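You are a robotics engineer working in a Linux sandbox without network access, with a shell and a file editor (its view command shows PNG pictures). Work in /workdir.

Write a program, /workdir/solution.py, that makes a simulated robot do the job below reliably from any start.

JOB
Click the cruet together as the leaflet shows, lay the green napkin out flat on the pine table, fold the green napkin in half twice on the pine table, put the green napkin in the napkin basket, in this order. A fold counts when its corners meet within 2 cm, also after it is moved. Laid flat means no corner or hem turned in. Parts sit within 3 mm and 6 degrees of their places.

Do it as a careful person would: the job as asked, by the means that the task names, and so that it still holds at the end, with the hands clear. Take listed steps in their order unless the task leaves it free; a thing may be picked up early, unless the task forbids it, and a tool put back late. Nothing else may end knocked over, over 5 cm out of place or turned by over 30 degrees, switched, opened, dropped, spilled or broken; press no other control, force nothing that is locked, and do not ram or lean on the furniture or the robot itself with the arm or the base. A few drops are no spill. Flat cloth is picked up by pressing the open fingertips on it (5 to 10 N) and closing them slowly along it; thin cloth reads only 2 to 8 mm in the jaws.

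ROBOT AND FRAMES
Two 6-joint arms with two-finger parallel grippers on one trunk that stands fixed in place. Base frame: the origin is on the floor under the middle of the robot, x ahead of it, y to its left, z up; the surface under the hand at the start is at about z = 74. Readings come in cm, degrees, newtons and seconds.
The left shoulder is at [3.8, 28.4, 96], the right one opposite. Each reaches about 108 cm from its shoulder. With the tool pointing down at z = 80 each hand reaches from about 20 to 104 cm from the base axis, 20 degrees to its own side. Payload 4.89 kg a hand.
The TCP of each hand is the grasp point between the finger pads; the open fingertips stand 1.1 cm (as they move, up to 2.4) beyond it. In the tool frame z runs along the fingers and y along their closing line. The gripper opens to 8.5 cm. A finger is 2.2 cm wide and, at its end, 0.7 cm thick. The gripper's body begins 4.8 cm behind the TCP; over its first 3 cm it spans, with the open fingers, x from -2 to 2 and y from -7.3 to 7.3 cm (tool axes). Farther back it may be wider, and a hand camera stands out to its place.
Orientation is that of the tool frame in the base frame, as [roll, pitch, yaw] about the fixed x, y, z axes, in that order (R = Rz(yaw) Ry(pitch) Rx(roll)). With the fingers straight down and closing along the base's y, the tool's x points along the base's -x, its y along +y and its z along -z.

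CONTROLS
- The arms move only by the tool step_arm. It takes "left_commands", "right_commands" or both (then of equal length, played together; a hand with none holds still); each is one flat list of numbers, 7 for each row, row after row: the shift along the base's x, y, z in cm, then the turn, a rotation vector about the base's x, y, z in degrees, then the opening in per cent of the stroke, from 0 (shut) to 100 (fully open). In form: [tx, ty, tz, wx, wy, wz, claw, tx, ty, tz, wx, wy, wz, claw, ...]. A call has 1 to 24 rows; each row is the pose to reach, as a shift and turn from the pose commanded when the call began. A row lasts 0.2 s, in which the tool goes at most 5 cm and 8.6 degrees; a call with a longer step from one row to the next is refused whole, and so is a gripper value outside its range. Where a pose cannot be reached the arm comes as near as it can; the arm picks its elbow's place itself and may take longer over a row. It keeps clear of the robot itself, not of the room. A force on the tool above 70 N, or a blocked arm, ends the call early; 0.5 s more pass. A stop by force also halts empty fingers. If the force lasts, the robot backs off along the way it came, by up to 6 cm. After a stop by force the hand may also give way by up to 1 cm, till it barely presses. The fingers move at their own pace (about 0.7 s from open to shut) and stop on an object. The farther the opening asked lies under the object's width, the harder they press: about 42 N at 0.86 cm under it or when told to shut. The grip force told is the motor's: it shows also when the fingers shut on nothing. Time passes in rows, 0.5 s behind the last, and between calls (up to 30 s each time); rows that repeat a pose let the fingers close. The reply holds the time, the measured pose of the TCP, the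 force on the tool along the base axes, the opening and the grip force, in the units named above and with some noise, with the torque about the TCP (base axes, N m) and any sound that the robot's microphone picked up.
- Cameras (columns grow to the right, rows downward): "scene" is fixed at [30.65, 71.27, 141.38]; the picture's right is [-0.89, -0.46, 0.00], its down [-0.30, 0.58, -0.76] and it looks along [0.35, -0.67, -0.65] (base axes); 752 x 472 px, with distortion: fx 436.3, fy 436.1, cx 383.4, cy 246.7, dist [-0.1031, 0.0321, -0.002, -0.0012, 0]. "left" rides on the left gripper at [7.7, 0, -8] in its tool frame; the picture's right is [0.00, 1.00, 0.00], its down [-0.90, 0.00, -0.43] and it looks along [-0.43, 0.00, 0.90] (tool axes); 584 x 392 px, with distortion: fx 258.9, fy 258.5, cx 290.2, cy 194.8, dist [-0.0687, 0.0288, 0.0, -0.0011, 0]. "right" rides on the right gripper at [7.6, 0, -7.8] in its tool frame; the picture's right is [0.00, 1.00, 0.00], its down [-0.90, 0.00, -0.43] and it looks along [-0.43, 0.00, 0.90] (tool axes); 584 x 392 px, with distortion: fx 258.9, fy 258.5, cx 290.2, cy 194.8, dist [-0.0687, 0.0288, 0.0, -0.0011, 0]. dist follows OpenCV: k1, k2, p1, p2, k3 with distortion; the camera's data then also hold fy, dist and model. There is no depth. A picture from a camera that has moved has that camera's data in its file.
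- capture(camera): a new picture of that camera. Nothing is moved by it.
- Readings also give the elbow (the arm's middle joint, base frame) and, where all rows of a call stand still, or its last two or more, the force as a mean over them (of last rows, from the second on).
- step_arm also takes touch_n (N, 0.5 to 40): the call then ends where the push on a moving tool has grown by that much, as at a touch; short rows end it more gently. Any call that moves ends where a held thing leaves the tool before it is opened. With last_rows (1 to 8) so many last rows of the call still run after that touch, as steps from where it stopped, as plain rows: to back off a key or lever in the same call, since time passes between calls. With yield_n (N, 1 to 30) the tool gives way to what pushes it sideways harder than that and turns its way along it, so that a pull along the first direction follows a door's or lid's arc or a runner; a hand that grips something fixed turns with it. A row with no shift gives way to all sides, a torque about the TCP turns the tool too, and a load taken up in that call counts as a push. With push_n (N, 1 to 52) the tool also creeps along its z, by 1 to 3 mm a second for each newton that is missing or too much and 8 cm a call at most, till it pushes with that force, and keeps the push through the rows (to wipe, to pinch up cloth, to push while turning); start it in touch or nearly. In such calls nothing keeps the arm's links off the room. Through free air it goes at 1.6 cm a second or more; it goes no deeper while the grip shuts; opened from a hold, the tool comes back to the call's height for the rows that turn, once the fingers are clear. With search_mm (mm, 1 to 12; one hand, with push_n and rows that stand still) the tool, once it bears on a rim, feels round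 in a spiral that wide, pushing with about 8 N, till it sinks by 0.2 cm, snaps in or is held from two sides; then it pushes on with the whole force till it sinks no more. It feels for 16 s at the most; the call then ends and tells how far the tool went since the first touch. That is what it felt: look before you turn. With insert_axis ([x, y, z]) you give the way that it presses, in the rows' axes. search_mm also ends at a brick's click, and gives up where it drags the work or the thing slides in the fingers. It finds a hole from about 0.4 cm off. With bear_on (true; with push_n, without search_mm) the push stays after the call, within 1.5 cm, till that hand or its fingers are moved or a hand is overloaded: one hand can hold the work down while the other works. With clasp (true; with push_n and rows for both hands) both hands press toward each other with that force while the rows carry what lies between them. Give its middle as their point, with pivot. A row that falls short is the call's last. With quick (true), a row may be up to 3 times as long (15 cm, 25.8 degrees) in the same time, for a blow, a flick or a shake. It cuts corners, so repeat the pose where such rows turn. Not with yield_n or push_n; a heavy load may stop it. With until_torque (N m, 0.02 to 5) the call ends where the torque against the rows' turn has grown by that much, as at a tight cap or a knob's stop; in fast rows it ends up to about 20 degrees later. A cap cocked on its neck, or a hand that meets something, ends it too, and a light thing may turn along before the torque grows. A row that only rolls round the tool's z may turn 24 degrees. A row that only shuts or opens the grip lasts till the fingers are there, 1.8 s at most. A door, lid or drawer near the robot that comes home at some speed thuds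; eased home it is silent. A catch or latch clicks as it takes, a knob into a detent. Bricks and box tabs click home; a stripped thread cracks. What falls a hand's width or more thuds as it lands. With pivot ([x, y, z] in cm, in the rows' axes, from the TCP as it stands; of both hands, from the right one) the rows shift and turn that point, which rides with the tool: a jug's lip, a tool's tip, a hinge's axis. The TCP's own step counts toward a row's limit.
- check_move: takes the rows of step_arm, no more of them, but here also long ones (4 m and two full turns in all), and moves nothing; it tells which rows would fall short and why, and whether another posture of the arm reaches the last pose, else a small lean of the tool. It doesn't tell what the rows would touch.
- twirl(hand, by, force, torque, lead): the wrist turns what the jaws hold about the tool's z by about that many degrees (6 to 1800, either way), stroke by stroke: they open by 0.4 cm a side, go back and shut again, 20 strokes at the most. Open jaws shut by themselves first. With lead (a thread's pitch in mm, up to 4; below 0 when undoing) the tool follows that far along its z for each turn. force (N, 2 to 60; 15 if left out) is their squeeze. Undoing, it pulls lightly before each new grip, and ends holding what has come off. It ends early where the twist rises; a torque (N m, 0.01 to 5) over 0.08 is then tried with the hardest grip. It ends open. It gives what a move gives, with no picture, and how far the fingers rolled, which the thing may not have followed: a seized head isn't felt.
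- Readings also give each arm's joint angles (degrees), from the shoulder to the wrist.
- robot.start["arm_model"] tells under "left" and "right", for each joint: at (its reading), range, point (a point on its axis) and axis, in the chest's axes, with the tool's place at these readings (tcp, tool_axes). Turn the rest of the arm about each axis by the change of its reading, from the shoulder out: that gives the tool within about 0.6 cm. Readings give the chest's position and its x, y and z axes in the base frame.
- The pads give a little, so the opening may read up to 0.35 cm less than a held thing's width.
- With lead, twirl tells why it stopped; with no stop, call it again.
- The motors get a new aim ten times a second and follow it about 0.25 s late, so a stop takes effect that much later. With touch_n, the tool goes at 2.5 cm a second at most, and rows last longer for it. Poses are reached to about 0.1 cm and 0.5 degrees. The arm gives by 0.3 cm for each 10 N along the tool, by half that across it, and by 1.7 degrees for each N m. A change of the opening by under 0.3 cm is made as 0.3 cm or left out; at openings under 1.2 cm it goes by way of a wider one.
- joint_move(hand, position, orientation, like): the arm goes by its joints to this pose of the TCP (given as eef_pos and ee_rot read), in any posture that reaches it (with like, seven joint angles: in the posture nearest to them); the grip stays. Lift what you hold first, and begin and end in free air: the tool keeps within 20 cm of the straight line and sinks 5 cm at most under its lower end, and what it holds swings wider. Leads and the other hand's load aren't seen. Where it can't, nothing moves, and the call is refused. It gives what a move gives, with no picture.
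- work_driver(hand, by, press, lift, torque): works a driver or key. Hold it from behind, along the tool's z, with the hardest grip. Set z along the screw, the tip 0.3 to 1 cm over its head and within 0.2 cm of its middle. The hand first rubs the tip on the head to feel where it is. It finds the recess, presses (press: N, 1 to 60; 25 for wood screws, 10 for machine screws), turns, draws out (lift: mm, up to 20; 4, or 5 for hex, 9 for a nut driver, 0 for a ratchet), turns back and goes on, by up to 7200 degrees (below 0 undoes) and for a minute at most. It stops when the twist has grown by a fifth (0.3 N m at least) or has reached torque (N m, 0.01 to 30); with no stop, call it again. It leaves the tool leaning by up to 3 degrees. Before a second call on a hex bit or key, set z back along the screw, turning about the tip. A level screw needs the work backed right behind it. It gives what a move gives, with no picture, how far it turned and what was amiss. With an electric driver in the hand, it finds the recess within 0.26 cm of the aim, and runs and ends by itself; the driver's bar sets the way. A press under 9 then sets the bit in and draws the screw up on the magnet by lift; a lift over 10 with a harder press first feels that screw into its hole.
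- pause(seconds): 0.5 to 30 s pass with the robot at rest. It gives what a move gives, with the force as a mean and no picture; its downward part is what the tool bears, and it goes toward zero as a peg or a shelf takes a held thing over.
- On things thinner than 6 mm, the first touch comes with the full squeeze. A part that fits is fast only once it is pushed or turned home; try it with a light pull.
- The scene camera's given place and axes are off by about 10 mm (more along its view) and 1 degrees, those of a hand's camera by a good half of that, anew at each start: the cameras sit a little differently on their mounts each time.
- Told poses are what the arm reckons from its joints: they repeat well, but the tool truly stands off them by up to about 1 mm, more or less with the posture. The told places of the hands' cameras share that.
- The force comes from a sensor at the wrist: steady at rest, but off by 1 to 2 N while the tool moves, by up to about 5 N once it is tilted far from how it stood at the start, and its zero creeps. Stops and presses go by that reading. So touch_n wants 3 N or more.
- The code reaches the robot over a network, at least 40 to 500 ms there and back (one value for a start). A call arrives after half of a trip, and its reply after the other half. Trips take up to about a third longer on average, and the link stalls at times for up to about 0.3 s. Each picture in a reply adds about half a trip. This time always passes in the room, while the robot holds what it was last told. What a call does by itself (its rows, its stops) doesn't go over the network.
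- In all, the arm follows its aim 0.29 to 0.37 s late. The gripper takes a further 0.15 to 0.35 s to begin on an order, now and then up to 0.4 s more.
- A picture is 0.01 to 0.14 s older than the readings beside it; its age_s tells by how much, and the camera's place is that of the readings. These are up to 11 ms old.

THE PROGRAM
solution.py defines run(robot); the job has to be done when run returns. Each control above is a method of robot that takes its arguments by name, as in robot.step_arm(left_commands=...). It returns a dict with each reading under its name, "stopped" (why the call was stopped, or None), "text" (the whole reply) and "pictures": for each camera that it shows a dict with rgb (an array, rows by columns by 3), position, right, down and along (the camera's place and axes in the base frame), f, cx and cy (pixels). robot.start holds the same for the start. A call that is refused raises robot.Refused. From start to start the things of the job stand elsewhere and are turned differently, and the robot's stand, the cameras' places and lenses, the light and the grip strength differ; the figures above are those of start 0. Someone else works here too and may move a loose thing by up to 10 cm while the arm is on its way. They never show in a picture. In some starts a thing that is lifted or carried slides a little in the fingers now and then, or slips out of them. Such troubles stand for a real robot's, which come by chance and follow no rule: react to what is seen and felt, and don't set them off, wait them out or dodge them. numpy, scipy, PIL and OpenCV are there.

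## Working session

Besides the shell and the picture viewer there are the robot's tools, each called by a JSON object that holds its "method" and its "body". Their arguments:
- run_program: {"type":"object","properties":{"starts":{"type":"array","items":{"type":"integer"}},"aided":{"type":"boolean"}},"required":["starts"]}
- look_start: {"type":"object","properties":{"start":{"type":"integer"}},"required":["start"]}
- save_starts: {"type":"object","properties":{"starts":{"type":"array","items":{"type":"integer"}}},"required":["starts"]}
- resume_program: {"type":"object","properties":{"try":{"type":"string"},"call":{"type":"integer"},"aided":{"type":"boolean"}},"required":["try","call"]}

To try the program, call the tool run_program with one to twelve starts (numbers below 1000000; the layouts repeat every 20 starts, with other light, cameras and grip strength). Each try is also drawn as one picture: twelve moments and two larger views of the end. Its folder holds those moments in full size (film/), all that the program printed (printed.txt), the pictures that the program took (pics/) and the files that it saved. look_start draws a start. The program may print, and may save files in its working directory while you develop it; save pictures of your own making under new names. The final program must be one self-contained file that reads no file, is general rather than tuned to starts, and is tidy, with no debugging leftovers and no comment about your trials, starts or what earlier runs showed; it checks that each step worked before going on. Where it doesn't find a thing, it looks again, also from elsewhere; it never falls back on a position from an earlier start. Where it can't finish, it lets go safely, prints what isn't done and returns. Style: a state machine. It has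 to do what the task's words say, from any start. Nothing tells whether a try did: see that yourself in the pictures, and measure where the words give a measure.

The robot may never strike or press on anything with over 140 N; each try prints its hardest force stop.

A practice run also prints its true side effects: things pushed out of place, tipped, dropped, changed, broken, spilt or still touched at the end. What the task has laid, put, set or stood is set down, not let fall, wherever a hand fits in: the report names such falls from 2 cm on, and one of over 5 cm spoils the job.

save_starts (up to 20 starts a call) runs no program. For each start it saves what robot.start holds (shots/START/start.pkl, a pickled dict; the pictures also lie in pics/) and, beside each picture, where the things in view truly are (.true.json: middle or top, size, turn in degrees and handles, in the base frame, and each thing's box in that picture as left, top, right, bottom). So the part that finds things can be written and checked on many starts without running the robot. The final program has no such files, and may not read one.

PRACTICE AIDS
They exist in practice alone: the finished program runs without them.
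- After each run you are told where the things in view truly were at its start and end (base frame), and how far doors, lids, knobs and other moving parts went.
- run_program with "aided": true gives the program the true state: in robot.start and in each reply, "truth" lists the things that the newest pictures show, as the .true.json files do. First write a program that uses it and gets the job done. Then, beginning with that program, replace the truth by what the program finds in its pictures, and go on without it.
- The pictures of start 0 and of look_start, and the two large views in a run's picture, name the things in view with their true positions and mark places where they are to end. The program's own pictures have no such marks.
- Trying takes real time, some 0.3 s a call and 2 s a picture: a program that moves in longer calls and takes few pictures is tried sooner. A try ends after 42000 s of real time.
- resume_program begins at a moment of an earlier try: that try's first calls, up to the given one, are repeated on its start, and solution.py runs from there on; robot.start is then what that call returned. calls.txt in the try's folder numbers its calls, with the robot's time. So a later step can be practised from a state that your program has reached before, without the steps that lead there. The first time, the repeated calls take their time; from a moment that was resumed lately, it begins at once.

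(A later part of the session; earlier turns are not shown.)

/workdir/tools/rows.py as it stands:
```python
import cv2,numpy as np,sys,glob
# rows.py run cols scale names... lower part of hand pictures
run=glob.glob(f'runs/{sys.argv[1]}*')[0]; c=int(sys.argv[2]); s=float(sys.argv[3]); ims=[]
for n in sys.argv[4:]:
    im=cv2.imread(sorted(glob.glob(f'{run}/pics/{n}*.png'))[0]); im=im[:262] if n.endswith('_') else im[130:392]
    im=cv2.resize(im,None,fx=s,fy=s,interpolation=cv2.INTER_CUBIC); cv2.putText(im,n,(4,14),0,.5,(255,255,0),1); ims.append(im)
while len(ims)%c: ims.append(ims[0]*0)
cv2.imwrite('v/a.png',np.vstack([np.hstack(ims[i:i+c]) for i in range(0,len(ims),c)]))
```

```bash
cd /workdir && grep -v '^box' runs/040*/log.txt | grep -v '^   pic' | grep -v '^#' | cut -c1-190 | head -120; ls runs/040*/pics | grep png | tr '\n' ' '
```

```text
NAP seen [[3.1, -11.0, 0.1], [6.7, 18.3, 0.1], [35.7, 14.2, 0.3], [32.4, -14.3, 0.1]] top 1.0 open 1.0 d [28.7, 29.3, 29.5, 29.5, 41.2, 41.5] lane [36.5, -0.6]
STATE fold_once
SIGHT left -14.65 14.55 29.2 -0.05 [20.81, 15.02]
SIGHT right -14.95 14.4 29.35 -0.27 [17.94, -10.96]
STAGE1 {'left': (0.55, 2.8), 'right': (0.52, 0.1)}
PINCH {'left': 0.2, 'right': 0.2} [29.7, 29.5] 
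NAP gathered [[5.1, -11.3, 0.1], [8.4, 17.9, 0.1], [33.5, 14.8, 0.1], [30.4, -14.1, 0.1]] top 2.5 open 0.87 d [25.3, 25.5, 29.1, 29.4, 38.6, 38.8] lane [36.5, -0.6]
NAP laid [[28.0, -8.4, 0.2], [-1.6, -8.3, -0.1], [-1.8, -7.1, -0.3], [27.5, -7.9, 0.1]] top 2.7 open 0.49 d [0.7, 1.2, 29.1, 29.3, 29.6, 29.8] lane [36.5, -0.6]
NAP released [[28.0, -8.4, 0.2], [-1.5, -8.4, -0.1], [-1.7, -7.1, -0.5], [27.5, -7.9, 0.1]] top 1.9 open 0.51 d [0.7, 1.4, 29.0, 29.2, 29.5, 29.7] lane [36.5, -0.6]
NAP seen [[28.0, -8.3, 0.2], [-1.5, -8.3, -0.1], [-1.7, -7.0, -0.5], [27.5, -7.8, 0.1]] top 1.9 open 0.51 d [0.7, 1.4, 29.0, 29.2, 29.5, 29.7] lane [36.5, -0.7]
FOLDED? [29.22, 14.1] [29.5, 14.82] 0.96
STATE check_overhang
OVERHANG [1.58, 1.68]
FOLDED? [29.22, 14.1] [29.5, 14.82] 0.96
STATE fold_again
NAP under [[28.0, -8.3, 0.2], [-1.5, -8.3, -0.1], [-1.7, -7.0, -0.5], [27.5, -7.8, 0.1]] top 1.9 open 0.51 d [0.7, 1.4, 29.0, 29.2, 29.5, 29.7] lane [36.5, -0.7]
NAP raised [[28.0, -8.3, 0.2], [-1.1, -8.1, 2.3], [-1.1, -6.9, 2.1], [27.5, -7.8, 0.1]] top 3.7 open 0.5 d [0.7, 1.2, 28.7, 28.7, 29.2, 29.2] lane [36.5, -0.7]
PINCH {'left': 0.2, 'right': 0.2} [29.9, 30.0] 
NAP gathered [[26.7, -8.0, 0.1], [-1.4, -8.4, 3.1], [-1.0, -7.1, 2.6], [26.7, -7.3, 0.1]] top 3.3 open 0.5 d [0.7, 1.4, 27.8, 27.8, 28.3, 28.3] lane [36.5, -0.7]
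NAP top [[0.0, -5.5, 0.1], [14.2, -7.1, 14.8], [14.2, -5.9, 14.2], [-0.4, -3.8, 0.2]] top 15.0 open 0.29 d [1.3, 1.7, 20.0, 20.3, 20.5, 20.9] lane [36.5, -0.7]
END [0.25, 1.83] 2.06 -4.82
NAP laid [[0.0, -5.4, 0.1], [-0.1, -4.9, 3.4], [0.6, -3.7, 3.0], [-0.4, -3.8, 0.2]] top 3.7 open 0.25 d [1.4, 1.7, 3.0, 3.3, 3.4, 3.4] lane [36.5, -0.7]
NAP released [[0.0, -5.4, 0.1], [-1.5, -4.7, 0.2], [-1.2, -3.9, 0.3], [-0.4, -3.8, 0.2]] top 3.3 open 0.26 d [0.8, 0.9, 1.4, 1.7, 1.7, 1.9] lane [36.5, -0.7]
NAP seen [[0.1, -5.5, 0.1], [-1.4, -5.1, 0.1], [-1.1, -4.1, 0.3], [-0.4, -3.9, 0.2]] top 2.8 open 0.27 d [0.7, 1.1, 1.6, 1.6, 1.7, 1.9] lane [36.5, -0.8]
FOLDED? [14.85, 14.47] [15.15, 14.89] 0.97
STATE check_overhang
OVERHANG [1.56, 0.43]
FOLDED? [14.85, 14.47] [15.15, 14.89] 0.97
STATE push_to_edge
NAP pushed [[-0.2, -5.6, 0.1], [-1.7, -5.3, 0.1], [-1.4, -4.2, 0.2], [-0.7, -4.1, 0.2]] top 3.4 open 0.26 d [0.7, 1.1, 1.5, 1.6, 1.6, 1.8] lane [36.5, -0.8]
NAP seen [[-0.3, -5.8, 0.1], [-1.7, -5.4, 0.1], [-1.5, -4.4, 0.3], [-0.7, -4.2, 0.2]] top 3.2 open 0.27 d [0.8, 1.0, 1.5, 1.6, 1.7, 1.9] lane [36.5, -0.7]
STATE check_overhang
OVERHANG [1.8, 0.99]
FOLDED? [14.71, 14.45] [14.94, 15.02] 0.96
STATE push_to_edge
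NAP pushed [[-0.3, -5.8, 0.1], [-1.8, -5.4, 0.1], [-1.5, -4.4, 0.2], [-0.8, -4.2, 0.2]] top 3.4 open 0.26 d [0.7, 1.0, 1.6, 1.6, 1.7, 1.8] lane [36.5, -0.7]
NAP seen [[-0.3, -5.7, 0.1], [-1.8, -5.3, 0.1], [-1.6, -4.3, 0.3], [-0.8, -4.1, 0.2]] top 3.2 open 0.26 d [0.8, 1.0, 1.6, 1.6, 1.7, 1.9] lane [36.5, -0.8]
STATE check_overhang
OVERHANG [1.92, 1.06]
FOLDED? [14.71, 14.49] [15.05, 15.04] 0.95
STATE push_to_edge
NAP pushed [[-0.3, -5.7, 0.1], [-1.8, -5.3, 0.1], [-1.6, -4.3, 0.2], [-0.8, -4.1, 0.2]] top 3.4 open 0.26 d [0.8, 1.0, 1.6, 1.6, 1.7, 1.9] lane [36.5, -0.8]
NAP seen [[-0.3, -5.8, 0.1], [-1.8, -5.4, 0.1], [-1.6, -4.4, 0.3], [-0.8, -4.2, 0.2]] top 3.2 open 0.26 d [0.8, 1.0, 1.6, 1.6, 1.7, 1.9] lane [36.5, -0.7]
STATE check_overhang
OVERHANG [1.94, 1.09]
FOLDED? [14.71, 14.46] [14.97, 14.95] 0.96
STATE push_to_edge
NAP pushed [[-0.3, -5.8, 0.1], [-1.8, -5.4, 0.1], [-1.6, -4.4, 0.2], [-0.8, -4.2, 0.2]] top 3.4 open 0.26 d [0.8, 1.0, 1.6, 1.6, 1.7, 1.9] lane [36.5, -0.7]
NAP seen [[-0.3, -5.7, 0.1], [-1.8, -5.3, 0.1], [-1.6, -4.3, 0.3], [-0.8, -4.1, 0.2]] top 3.2 open 0.26 d [0.8, 1.0, 1.6, 1.6, 1.7, 1.9] lane [36.5, -0.8]
STATE check_overhang
OVERHANG [1.96, 1.09]
FOLDED? [14.73, 14.49] [15.02, 14.99] 0.96
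STATE push_to_edge
NAP pushed [[-0.3, -5.7, 0.1], [-1.8, -5.3, 0.1], [-1.6, -4.3, 0.2], [-0.8, -4.1, 0.2]] top 3.3 open 0.26 d [0.8, 1.0, 1.6, 1.6, 1.7, 1.9] lane [36.5, -0.8]
NAP seen [[-0.3, -5.9, 0.1], [-1.8, -5.5, 0.1], [-1.6, -4.5, 0.3], [-0.8, -4.3, 0.2]] top 3.2 open 0.26 d [0.8, 1.0, 1.6, 1.6, 1.7, 1.9] lane [36.5, -0.55]
STATE check_overhang
OVERHANG [1.93, 1.07]
FOLDED? [14.64, 14.47] [15.02, 15.01] 0.95
STATE push_to_edge
NAP pushed [[-0.3, -5.9, 0.1], [-1.8, -5.5, 0.1], [-1.6, -4.5, 0.2], [-0.8, -4.3, 0.2]] top 3.4 open 0.26 d [0.8, 1.0, 1.6, 1.6, 1.7, 1.9] lane [36.5, -0.55]
NAP seen [[-0.3, -5.8, 0.1], [-1.8, -5.4, 0.1], [-1.6, -4.4, 0.2], [-0.8, -4.2, 0.2]] top 3.2 open 0.26 d [0.8, 1.0, 1.6, 1.6, 1.7, 1.9] lane [36.5, -0.65]
STATE check_overhang
OVERHANG [1.95, 1.07]
FOLDED? [14.67, 14.48] [15.0, 15.0] 0.95
STATE push_to_edge
NAP pushed [[-0.4, -5.8, 0.1], [-1.8, -5.4, 0.1], [-1.6, -4.4, 0.2], [-0.8, -4.2, 0.2]] top 3.4 open 0.26 d [0.8, 1.0, 1.5, 1.6, 1.7, 1.8] lane [36.5, -0.65]
NAP seen [[-0.3, -5.7, 0.1], [-1.8, -5.3, 0.1], [-1.6, -4.3, 0.2], [-0.8, -4.1, 0.2]] top 3.2 open 0.26 d [0.8, 1.0, 1.6, 1.6, 1.7, 1.9] lane [36.5, -0.75]
STATE check_overhang
OVERHANG [1.95, 1.11]
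FOLDED? [14.7, 14.49] [15.0, 14.96] 0.96
STATE stow
NAP under [[-0.3, -5.7, 0.1], [-1.8, -5.3, 0.1], [-1.6, -4.3, 0.2], [-0.8, -4.1, 0.2]] top 3.2 open 0.26 d [0.8, 1.0, 1.6, 1.6, 1.7, 1.9] lane [36.5, -0.75]
NAP raised [[-0.4, -5.7, 0.1], [-1.1, -5.0, 2.7], [-1.1, -4.0, 2.3], [-0.5, -4.0, 1.3]] top 3.2 open 0.26 d [1.1, 1.2, 1.8, 2.1, 2.8, 2.9] lane [36.5, -0.75]
PINCH {'left': 0.2, 'right': 0.2} [29.9, 29.6] 
NAP gathered [[-0.1, -5.9, 0.1], [-1.0, -5.3, 2.6], [-0.9, -4.4, 2.4], [-0.3, -4.2, 0.3]] top 3.1 open 0.27 d [0.9, 1.7, 2.2, 2.6, 2.7, 2.9] lane [36.5, -0.75]
NAP laid [[-0.4, 24.2, -4.1], [20.0, 25.8, 3.5], [20.0, 26.7, 3.3], [-0.9, 24.9, -3.8]] top 4.3 open 0.39 d [0.9, 0.9, 21.8, 21.8, 22.1, 22.2] lane [36.5, -0.1]
NAP seen [[-0.4, 24.2, -4.2], [22.2, 25.8, 0.6], [21.5, 26.3, 0.7], [-0.9, 24.9, -3.9]] top 4.4 open 0.41 d [0.9, 0.9, 22.5, 22.9, 23.2, 23.6] lane [36.5, -0.1]
NAP seen [[-0.4, 24.2, -4.2], [22.2, 25.8, 0.6], [21.5, 26.3, 0.7], [-0.9, 24.9, -3.9]] top 4.4 open 0.41 d [0.9, 0.9, 22.5, 22.9, 23.2, 23.6] lane [36.5, -0.1]
197_left.png 198_right.png 201_left.png 202_right.png 209_scene.png 210_left.png 211_right.png 215_scene.png 216_left.png 217_right.png 220_scene.png 222_left.png 223_right.png 226_scene.png 227_left.png 228_right.png 230_scene.png 231_left.png 232_right.png 236_scene.png 237_left.png 238_right.png 241_scene.png 242_left.png 243_right.png 245_scene.png 246_left.png 247_right.png 250_scene.png 255_left.png 256_right.png 260_scene.png 261_left.png 262_right.png 265_left.png 266_right.png 270_scene.png 271_left.png 272_right.png 275_left.png 276_right.png 280_scene.png 281_left.png 282_right.png 285_left.png 286_right.png 290_scene.png 291_left.png 292_right.png 295_left.png 296_right.png 300_scene.png 301_left.png 302_right.png 305_left.png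 306_right.png 310_scene.png 311_left.png 312_right.png 315_left.png 316_right.png 320_scene.png 321_left.png 322_right.png 325_left.png 326_right.png 329_scene.png 330_left.png 331_right.png 333_scene.png 334_left.png 335_right.png 339_scene.png 340_left.png 341_right.png 343_left.png 344_right.png 347_scene.png 348_left.png 349_right.png 353_left.png 354_right.png 356_left.png 357_right.png 
```

```bash
cd /workdir; python3 tools/rows.py 040_start3 2 1 246_left 247_right 255_left_ 256_right_ 261_left 262_right 334_left 335_right 340_left 341_right 2>&1 || python3 tools/rows.py 040_start3 2 1 246_left 247_right 255_left 256_right 261_left 262_right 334_left 335_right 340_left 341_right
```

```text
Traceback (most recent call last):
  File "/workdir/tools/rows.py", line 5, in <module>
    im=cv2.imread(sorted(glob.glob(f'{run}/pics/{n}*.png'))[0]); im=im[:262] if n.endswith('_') else im[130:392]
                  ~~~~~~~~~~~~~~~~~~~~~~~~~~~~~~~~~~~~~~~~~^^^
IndexError: list index out of range
```

View /workdir/v/a.png

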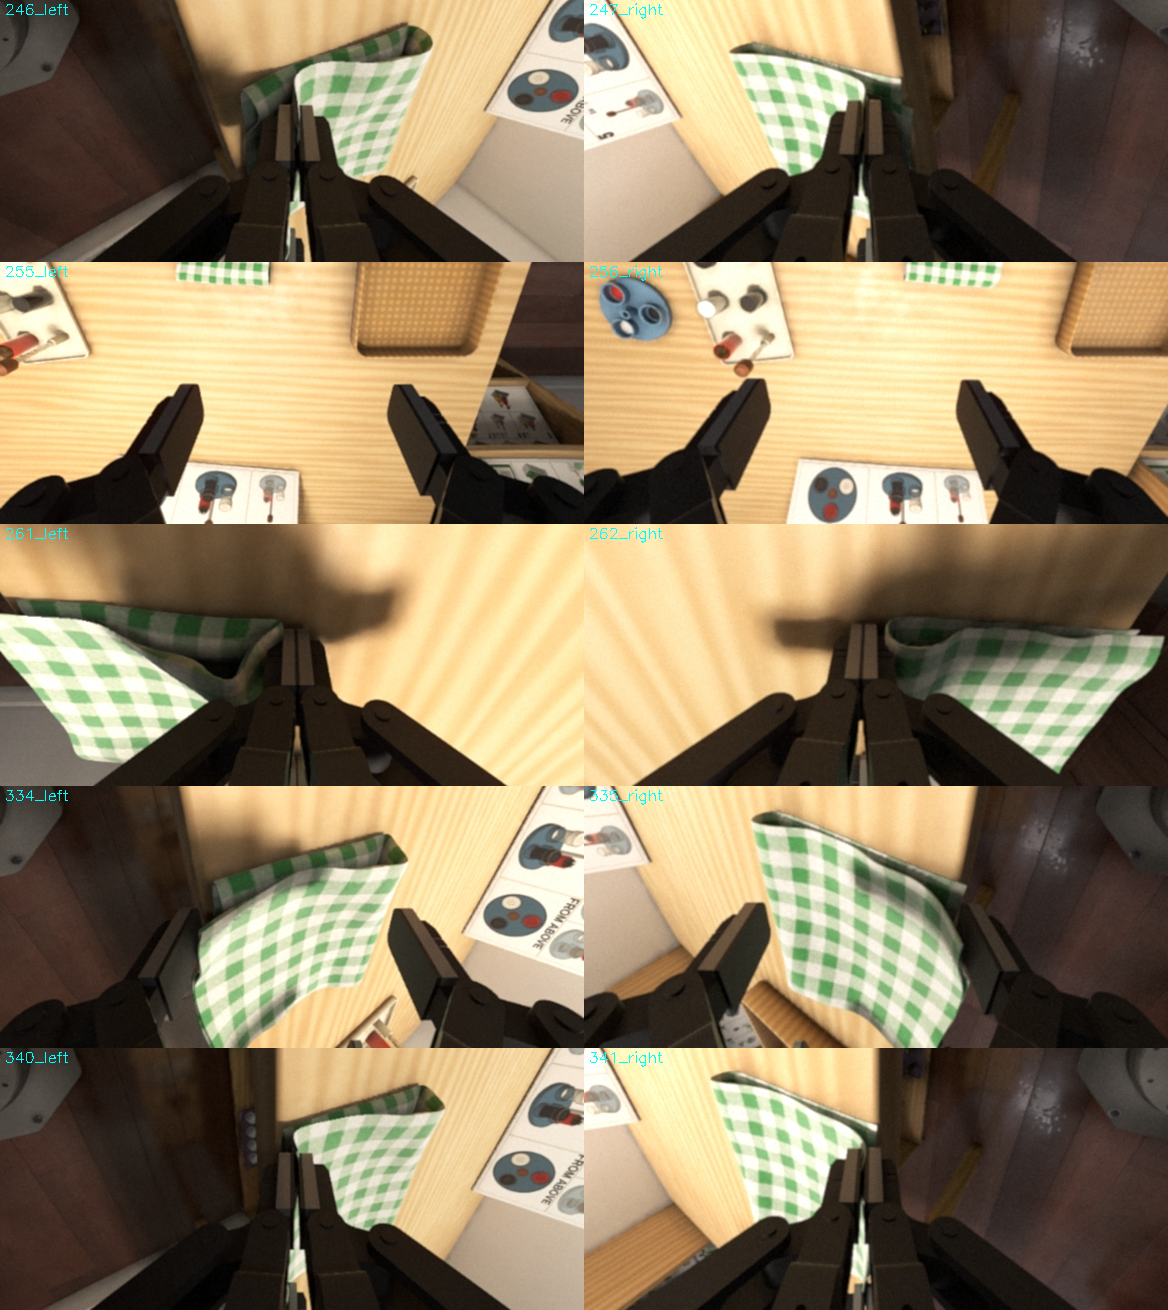

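```bash
cd /workdir && python3 - <<'E'
import cv2,numpy as np
def c(n,box,s):
    im=cv2.imread(f'runs/{n}.png'); x0,y0,x1,y1=box
    return cv2.resize(im[y0:y1,x0:x1],None,fx=s,fy=s,interpolation=cv2.INTER_CUBIC)
a=c('040_start3/pics/216_left',(40,150,360,310),2.4); b=c('040_start3/pics/217_right',(0,110,320,270),2.4)
d=c('040_start3/pics/227_left',(130,180,450,340),2.4); e=c('040_start3/pics/228_right',(130,180,450,340),2.4)
cv2.imwrite('v/a.png',np.vstack([np.hstack([a,b]),np.hstack([d,e])]))
E
grep -E "^#1[5-9]|^#2[0-3]" runs/040*/log.txt | cut -c1-170
```

```text
#17 t=334.3 l [38.36, -10.9, 93.36] F[0.4, 0.2, -0.2] w0.2 g29.3 r [63.04, -19.36, 93.43] F[-1.5, 0.1, 0.6] w0.2 g29.6   
#18 t=336.3 l [36.34, -18.84, 93.36] F[0.2, 0.2, -0.3] w0.2 g29.5 r [62.48, -19.15, 93.4] F[-0.7, -0.2, 0.3] w0.2 g29.8   
#19 t=340.6 l [36.38, 4.1, 77.41] F[-0.1, -0.1, 0.2] w0.2 g29.7 r [62.48, 3.86, 77.35] F[-0.9, -0.5, 0.8] w0.2 g30.2   
#23 t=343.4 l [36.36, 4.1, 77.4] F[0.0, -0.3, 0.1] w2.0 g0.0 r [62.49, 3.82, 77.39] F[-0.5, -0.5, 0.7] w2.0 g0.0   
#150 t=539.9 l [38.39, 38.84, 91.0] F[-0.4, -0.4, 0.0] w0.2 g29.2 r [38.39, 26.53, 91.04] F[-1.1, -0.5, 1.3] w0.2 g29.5   
#151 t=543.8 l [56.46, 38.8, 78.4] F[-0.5, 0.0, 0.9] w0.2 g30.0 r [56.44, 26.57, 78.56] F[-0.7, -0.5, 3.8] w0.2 g29.7   
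#155 t=546.4 l [56.43, 38.84, 78.41] F[-0.4, -0.1, 0.5] w2.0 g0.2 r [56.36, 26.57, 78.37] F[-1.5, -0.9, 1.0] w2.0 g0.1   
#156 t=548.5 l [58.49, 38.93, 86.51] F[-0.1, -0.6, -0.2] w2.0 g0.1 r [58.41, 26.45, 86.43] F[-1.1, -0.6, 0.0] w2.0 g0.0   
#157 t=552.3 l [52.09, 40.75, 108.22] F[-0.1, -0.2, -0.3] w8.53 g0.0 r [52.1, 16.6, 108.24] F[-0.3, -0.8, 1.0] w8.53 g0.0   
#160 t=556.4 l [48.19, 10.99, 108.3] F[-0.6, -0.3, 0.1] w8.53 g0.0 r [48.24, -13.09, 108.25] F[-0.2, -0.1, 0.8] w8.53 g0.0   
```

View /workdir/v/a.png

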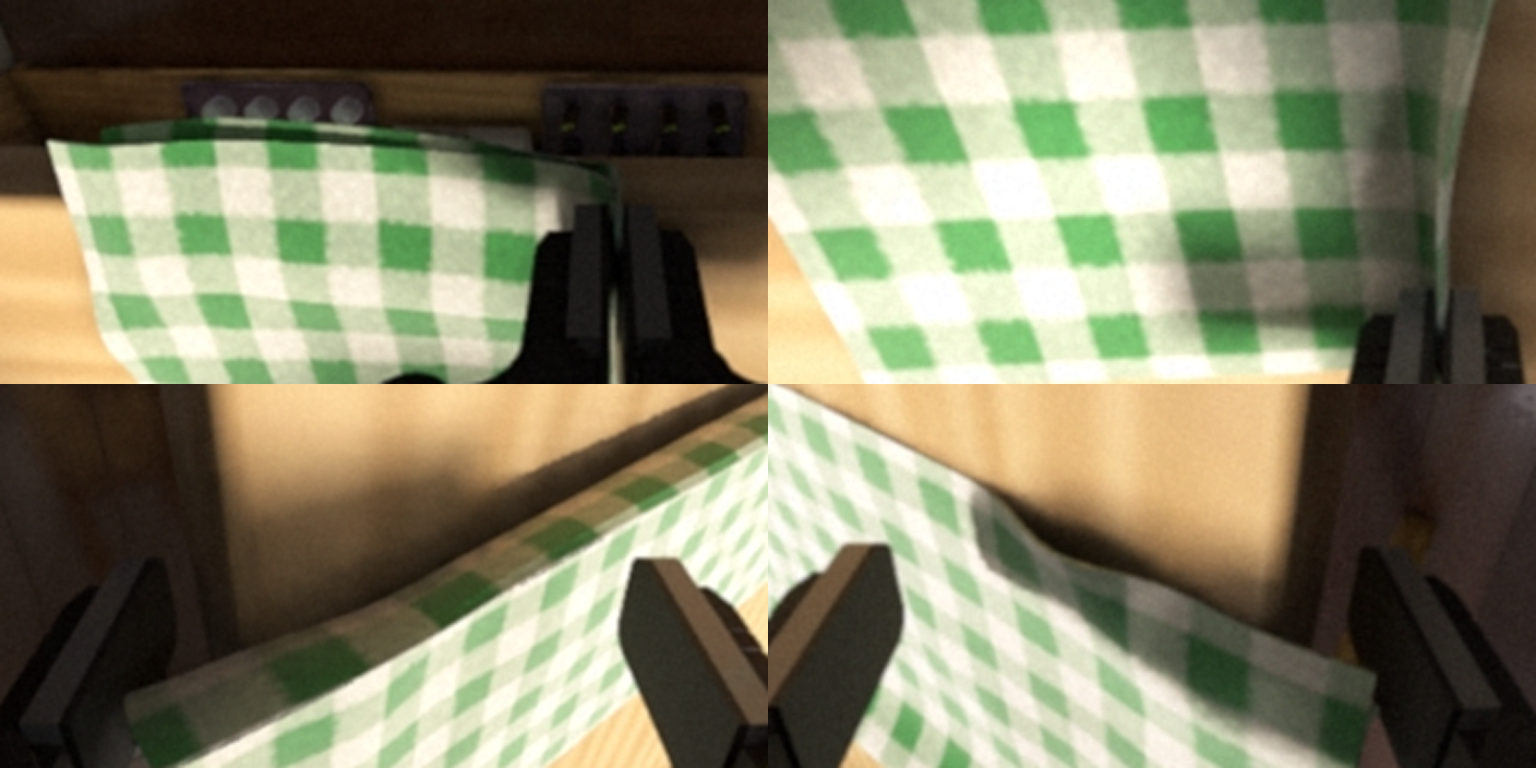

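```bash
cd /workdir && ls && wc -l src/*.py && cat src/00_head.py src/10_rig.py
```

```text
pics
runs
shots
solution.py
src
start0
tools
v
    59 src/00_head.py
   224 src/10_rig.py
   161 src/20_view.py
   202 src/30_scene.py
   231 src/40_cruet.py
   163 src/50_cloth_vision.py
   211 src/60_cloth.py
   296 src/70_napkin.py
   215 src/90_main.py
   121 src/dev_base.py
    35 src/x0.py
    28 src/x1.py
    79 src/x10.py
   113 src/x11.py
    15 src/x12.py
    27 src/x13.py
    26 src/x14.py
    16 src/x15.py
     5 src/x16.py
    58 src/x17.py
    12 src/x18.py
    14 src/x19.py
    33 src/x2.py
    21 src/x20.py
    21 src/x21.py
    21 src/x22.py
    19 src/x23.py
    23 src/x24.py
     5 src/x25.py
     5 src/x26.py
    14 src/x27.py
     6 src/x28.py
    29 src/x29.py
    60 src/x3.py
     5 src/x30.py
    23 src/x4.py
    25 src/x5.py
    25 src/x6.py
    59 src/x7.py
    20 src/x8.py
    44 src/x9.py
    25 src/xb.py
    13 src/xl.py
    18 src/xr.py
    51 src/xs.py
     1 src/xv.py
  2877 total
"""Click the cruet together, lay the napkin flat, fold it twice and put it in the basket.

Lengths are in cm, angles in degrees and forces in N, all in the robot's base frame.
"""
from collections import Counter, namedtuple
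from itertools import combinations, permutations, product

import cv2
import numpy as np
from scipy import ndimage
from scipy.optimize import least_squares
from scipy.spatial import cKDTree
from scipy.spatial.transform import Rotation

LOG = open('log.txt', 'w')  # DEV
def log(*a): print(*[np.round(x, 2).tolist() if isinstance(x, (np.ndarray, float)) else x for x in a], file=LOG, flush=True)  # DEV
TRUTH = {}  # DEV

TABLE = 74.0
HANDS = ('left', 'right')
SIDE = {'left': 1, 'right': -1}
WIDE = 8.5
UP = np.array([0.0, 0.0, 1.0])


class Trouble(Exception):
    """A step cannot be finished."""


def unit(v):
    v = np.asarray(v, float)
    return v / max(np.linalg.norm(v), 1e-9)


def norm(v):
    return float(np.linalg.norm(v))


def heading(degrees):
    return np.array([np.cos(np.radians(degrees)), np.sin(np.radians(degrees))])


def bearing(v):
    return float(np.degrees(np.arctan2(v[1], v[0])))


def across(v):
    """The plane vector v, turned a quarter to the left."""
    return np.array([-v[1], v[0]])


def at(xy, z):
    return np.array([xy[0], xy[1], z], float)


def wrap(degrees, period=360):
    return (degrees + period / 2) % period - period / 2


# ---------------------------------------------------------------- arms

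Pose = namedtuple('Pose', 'pos rot opening', defaults=(None, None, None))


def down(yaw=0.0, pitch=0.0, lean=(0.0, 0.0)):
    """Fingers down. At yaw 0 they close along y with the camera toward the robot. A positive
    pitch swings them toward the camera's side; lean swings them toward the base's x and y."""
    turn = Rotation.from_rotvec([lean[1], -lean[0], 0], degrees=True)
    return (turn * Rotation.from_euler('yz', [pitch, yaw], degrees=True)).as_matrix() @ np.diag([-1.0, 1, -1])


def yaw_of(rot):
    return wrap(bearing(rot[:2, 1]) - 90)


def yaw_closing(direction, near=0.0):
    """The yaw nearest to `near` at which the fingers close along the direction."""
    return near + wrap(bearing(direction) - 90 - near, 180)


def tip(opening):
    """How far the fingertips stand beyond the TCP; they swing on an arc as they close."""
    return float(np.sqrt(5.715 ** 2 - (opening / 2 - 0.6) ** 2) - 3.3)


def reach_margin(hand, pos, rot):
    """How much the arm has to spare before it is stretched out."""
    wrist = pos - 24.2 * rot[:, 2] - [6.0, 42.0 * SIDE[hand], 96.0]
    radial = np.sqrt(max(wrist[0] ** 2 + wrist[1] ** 2 - 12.7 ** 2, 1.0))
    outward = heading(bearing(wrist) + SIDE[hand] * np.degrees(np.arctan2(12.7, radial)))
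    link = unit([-rot[2, 2], rot[:2, 2] @ outward])
    return 81.6 - norm(np.array([radial, wrist[2]]) - 10.0 * link)


def within_reach(hand, pose):
    """The pose, drawn toward the shoulder as far as the arm needs."""
    pos = np.array(pose.pos, float)
    while reach_margin(hand, pos, pose.rot) < 1.5:
        pos += unit([6.0, 42.0 * SIDE[hand], 96.0] - pos) * [1, 1, 0]
    return pose._replace(pos=pos)


def clearance(pos, yaw, opening, posts):
    """The least gap between a hand that points down and upright posts, given as (place, radius, top)."""
    half = opening / 2
    blocks = ((-1.1, 1.1, half + 0.8, -tip(opening)), (-1.4, 1.4, half + 2.2, 0.3),
              (-2.0, 2.0, max(half + 3.2, 6.3), 3.8), (-4.5, 4.5, 4.5, 6.5), (2.0, 10.5, 3.5, 5.0))
    if not posts:
        return np.inf
    places, radius, top = (np.array(column, float) for column in zip(*posts))
    x, y = ((places - pos[:2]) @ down(yaw)[:2, :2]).T
    return min(np.maximum(np.hypot(np.clip(x, back, front) - x, np.maximum(np.abs(y) - side, 0)) - radius,
                          pos[2] + low - top).min() for back, front, side, low in blocks)


def hand_gap(left, right):
    """The least gap between the two hands at these poses; each hand is taken as a cluster of balls."""
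    clusters = []
    for pos, rot, opening in (left, right):
        half = opening / 2
        jaw = np.array([(0, half + 0.4, 1.0, 1.2), (0, half + 1.2, -1.5, 1.5),
                        (0, max(4.4, half + 1.2), -4.5, 2.0), (0, max(4.4, half + 1.2), -7.5, 2.0)])
        body = [(0, 0, -9, 4.2), (0, 0, -14, 4.4), (0, 0, -19, 4.5), (0, 0, -24, 5.5), (8.3, 0, -9.3, 2.8), (5, 0, -11, 2)]
        balls = np.vstack([jaw, jaw * [1, -1, 1, 1], body])
        clusters.append((pos + balls[:, :3] @ rot.T, balls[:, 3]))
    (a, radii_a), (b, radii_b) = clusters
    return float((np.linalg.norm(a[:, None] - b, axis=-1) - radii_a[:, None] - radii_b).min())


class Rig:
    """Both arms, moved along absolute poses."""

    ROW = 0.2
    TRAVEL = TABLE + 18
    GIVE = 0.02

    def __init__(self, robot):
        self.robot = robot
        self.reply = robot.start
        if 'left_eef_pos' not in self.reply: self.reply = robot.pause(seconds=0.5)  # DEV
        self.aim = {h: Pose(*self.measured(h), 0.0 if self.grip(h) > 5 else self.width(h)) for h in HANDS}
        self.unsure = set()
        self.heard = ''
        self.mount = {h: np.zeros(6) for h in HANDS}
        self.wood = {h: np.zeros(3) for h in HANDS}
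        self.note(robot.start)  # DEV

    def note(self, o):  # DEV
        t = o.get('truth') or []  # DEV
        TRUTH.update({x['name']: x for x in (t['things'] if isinstance(t, dict) else t)})  # DEV

    def measured(self, hand):
        rot = Rotation.from_euler('xyz', self.reply[hand + '_ee_rot'], degrees=True).as_matrix()
        return np.array(self.reply[hand + '_eef_pos']), rot

    def pos(self, hand):
        return self.measured(hand)[0]

    def force(self, hand):
        return np.array(self.reply[hand + '_ft_force'])

    def width(self, hand):
        return self.reply[hand + '_gripper_width']

    def grip(self, hand):
        return self.reply[hand + '_grasp_force']

    def move(self, paths, speed=20.0, hold=0, jaw_speed=None, **options):
        """Lead the hands together through their lists of poses; a field left out stays as it is.
        Returns None, or why the move ended early."""
        rows = self._rows(paths, speed, jaw_speed)
        rows = rows or [{h: self.aim[h] for h in paths}]
        rows += [rows[-1]] * hold
        self.heard = ''
        gaps = [hand_gap(*(row.get(h, self.aim[h]) for h in HANDS)) for row in [self.aim] + rows]
        if min(gaps) < min(0, gaps[0] - 0.1):
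            log('TOO CLOSE', min(gaps), [p.pos for p in rows[-1].values()])  # DEV
            return 'the hands would meet'
        for first in range(0, len(rows), 24):
            reason = self._play(rows[first:first + 24], options)
            if reason:
                return reason
        return None

    def go(self, hand, pos=None, rot=None, opening=None, **options):
        return self.move({hand: [Pose(pos, rot, opening)]}, **options)

    def shift(self, hands, step, opening=None, **options):
        hands = [hands] if isinstance(hands, str) else hands
        return self.move({h: [Pose(self.aim[h].pos + step, None, opening)] for h in hands}, **options)

    def go_exactly(self, hand, pos, rot=None, opening=None, speed=15.0):
        """Move through free air and take out what error is left."""
        reason = self.go(hand, pos, rot, opening, speed=speed, hold=2)
        if not reason and norm(self.pos(hand) - pos) > 0.025:
            self.aim[hand] = self.aim[hand]._replace(pos=self.pos(hand))
            reason = self.go(hand, pos, hold=1)
        return reason

    def travel(self, goals, above=TRAVEL, **options):
        """Bring hands to their poses by way of a safe height, turning the wrist through its middle."""
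        paths = {}
        for hand, goal in goals.items():
            now = self.aim[hand]
            rot = now.rot if goal.rot is None else goal.rot
            far = norm((goal.pos - now.pos)[:2]) > 2 or Rotation.from_matrix(rot @ now.rot.T).magnitude() > 0.1
            first, last = (at(pos, max(pos[2], above * far)) for pos in (now.pos, goal.pos))
            half = Rotation.from_matrix([now.rot, rot]).mean().as_matrix()
            if abs(yaw_of(rot) - yaw_of(now.rot)) > 150:
                half = down((yaw_of(rot) + yaw_of(now.rot)) / 2)
            way = Pose(first, now.rot), Pose((first + last) / 2, half, goal.opening), Pose(last, rot)
            paths[hand] = [within_reach(hand, pose) if far else pose for pose in way] + [Pose(goal.pos)]
        return self.move(paths, speed=24.0, **{'hold': 1, **options})

    def park(self, *hands):
        goals = {h: Pose(np.array([48.0, 52.0 * SIDE[h], 106.0]), down(), WIDE) for h in hands}
        goals = {h: goal for h, goal in goals.items() if norm(goal.pos - self.aim[h].pos) > 1}
        if goals:
            self.travel(goals, hold=0)

    def view(self, hand, target, distance, yaw=0.0, pitch=25.5):
        """A picture of the target with the hand open and empty."""
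        pose = within_reach(hand, camera_pose(target, distance, yaw, pitch))
        self.travel({hand: pose._replace(opening=WIDE)})
        return self.look(hand)

    def look(self, camera):
        reply = self.robot.capture(camera=camera)
        self.note(reply)  # DEV
        log('   pic', self.robot._n, camera)  # DEV
        return View(reply['pictures'][camera], self.mount[camera], self.wood[camera], self.width(camera),
                    holding=self.grip(camera) > 3)

    def _rows(self, paths, speed, jaw_speed):
        rows, last = [], {h: self.aim[h] for h in paths}
        for poses in zip(*paths.values()):
            goal = {h: Pose(*(old if new is None else new for old, new in zip(last[h], pose)))
                    for h, pose in zip(paths, poses)}
            step = {h: np.asarray(goal[h].pos, float) - last[h].pos for h in paths}
            turn = {h: Rotation.from_matrix(goal[h].rot @ last[h].rot.T).as_rotvec(degrees=True) for h in paths}
            jaws = {h: goal[h].opening - last[h].opening for h in paths}
            count = max(max(norm(step[h]) / (speed * self.ROW), norm(turn[h]) / 8.0,
                            abs(jaws[h]) / (jaw_speed * self.ROW) if jaw_speed else 0.0) for h in paths)
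            count = int(np.ceil(max(count, max(abs(change) for change in jaws.values()) > 0) - 1e-6))
            for share in np.arange(1, count + 1) / count:
                rows.append({h: Pose(last[h].pos + share * step[h],
                                     Rotation.from_rotvec(share * turn[h], degrees=True).as_matrix() @ last[h].rot,
                                     last[h].opening + jaws[h] * (share if jaw_speed else 1.0)) for h in paths})
            last = goal
        return rows

    def _play(self, rows, options):
        commands = {}
        for hand in rows[0]:
            flat, base = [], self.aim[hand]
            for pos, rot, opening in (row[hand] for row in rows):
                turn = Rotation.from_matrix(rot @ base.rot.T).as_rotvec(degrees=True)
                flat += [*(pos - base.pos), *turn, np.clip(100 * opening / WIDE, 0, 100)]
            commands[hand + '_commands'] = [float(x) for x in flat]
        self.reply = self.robot.step_arm(**commands, **options)
        reason = self.reply['stopped']
        self.heard += ' '.join(line for line in self.reply['text'].split('\n') if line.startswith('heard'))
        for hand, goal in rows[-1].items():
            pos, rot = self.measured(hand)
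            force = self.force(hand)
            loaded = norm(force) > 3
            yielded = pos - self.GIVE * force * loaded
            turned = np.degrees(Rotation.from_matrix(rot @ goal.rot.T).magnitude()) > 3
            short = norm(yielded - goal.pos) > 1.2 or turned
            if self.reply['stopped'] or short or 'push_n' in options:
                goal = Pose(yielded, rot if turned else goal.rot, goal.opening)
                self.unsure.add(hand)
                if short and not reason and 'push_n' not in options:
                    reason = 'fell short'
            elif hand in self.unsure and not loaded:
                goal = goal._replace(pos=pos)
                self.unsure.discard(hand)
            self.aim[hand] = goal
        o = self.reply; extra = [l[:160] for l in o['text'].split('\n') if not l.startswith(('left', 'right', 'chest', 'time', 'stopped', 'stops so'))]  # DEV
        log(f"#{self.robot._n} t={o['time']}", *[f"{h[0]} {o[h+'_eef_pos']} F{o[h+'_ft_force']} w{o[h+'_gripper_width']} g{o[h+'_grasp_force']}" for h in rows[0]], ' '.join(options), (reason or '')[:75], extra or '')  # DEV
        return reason
```

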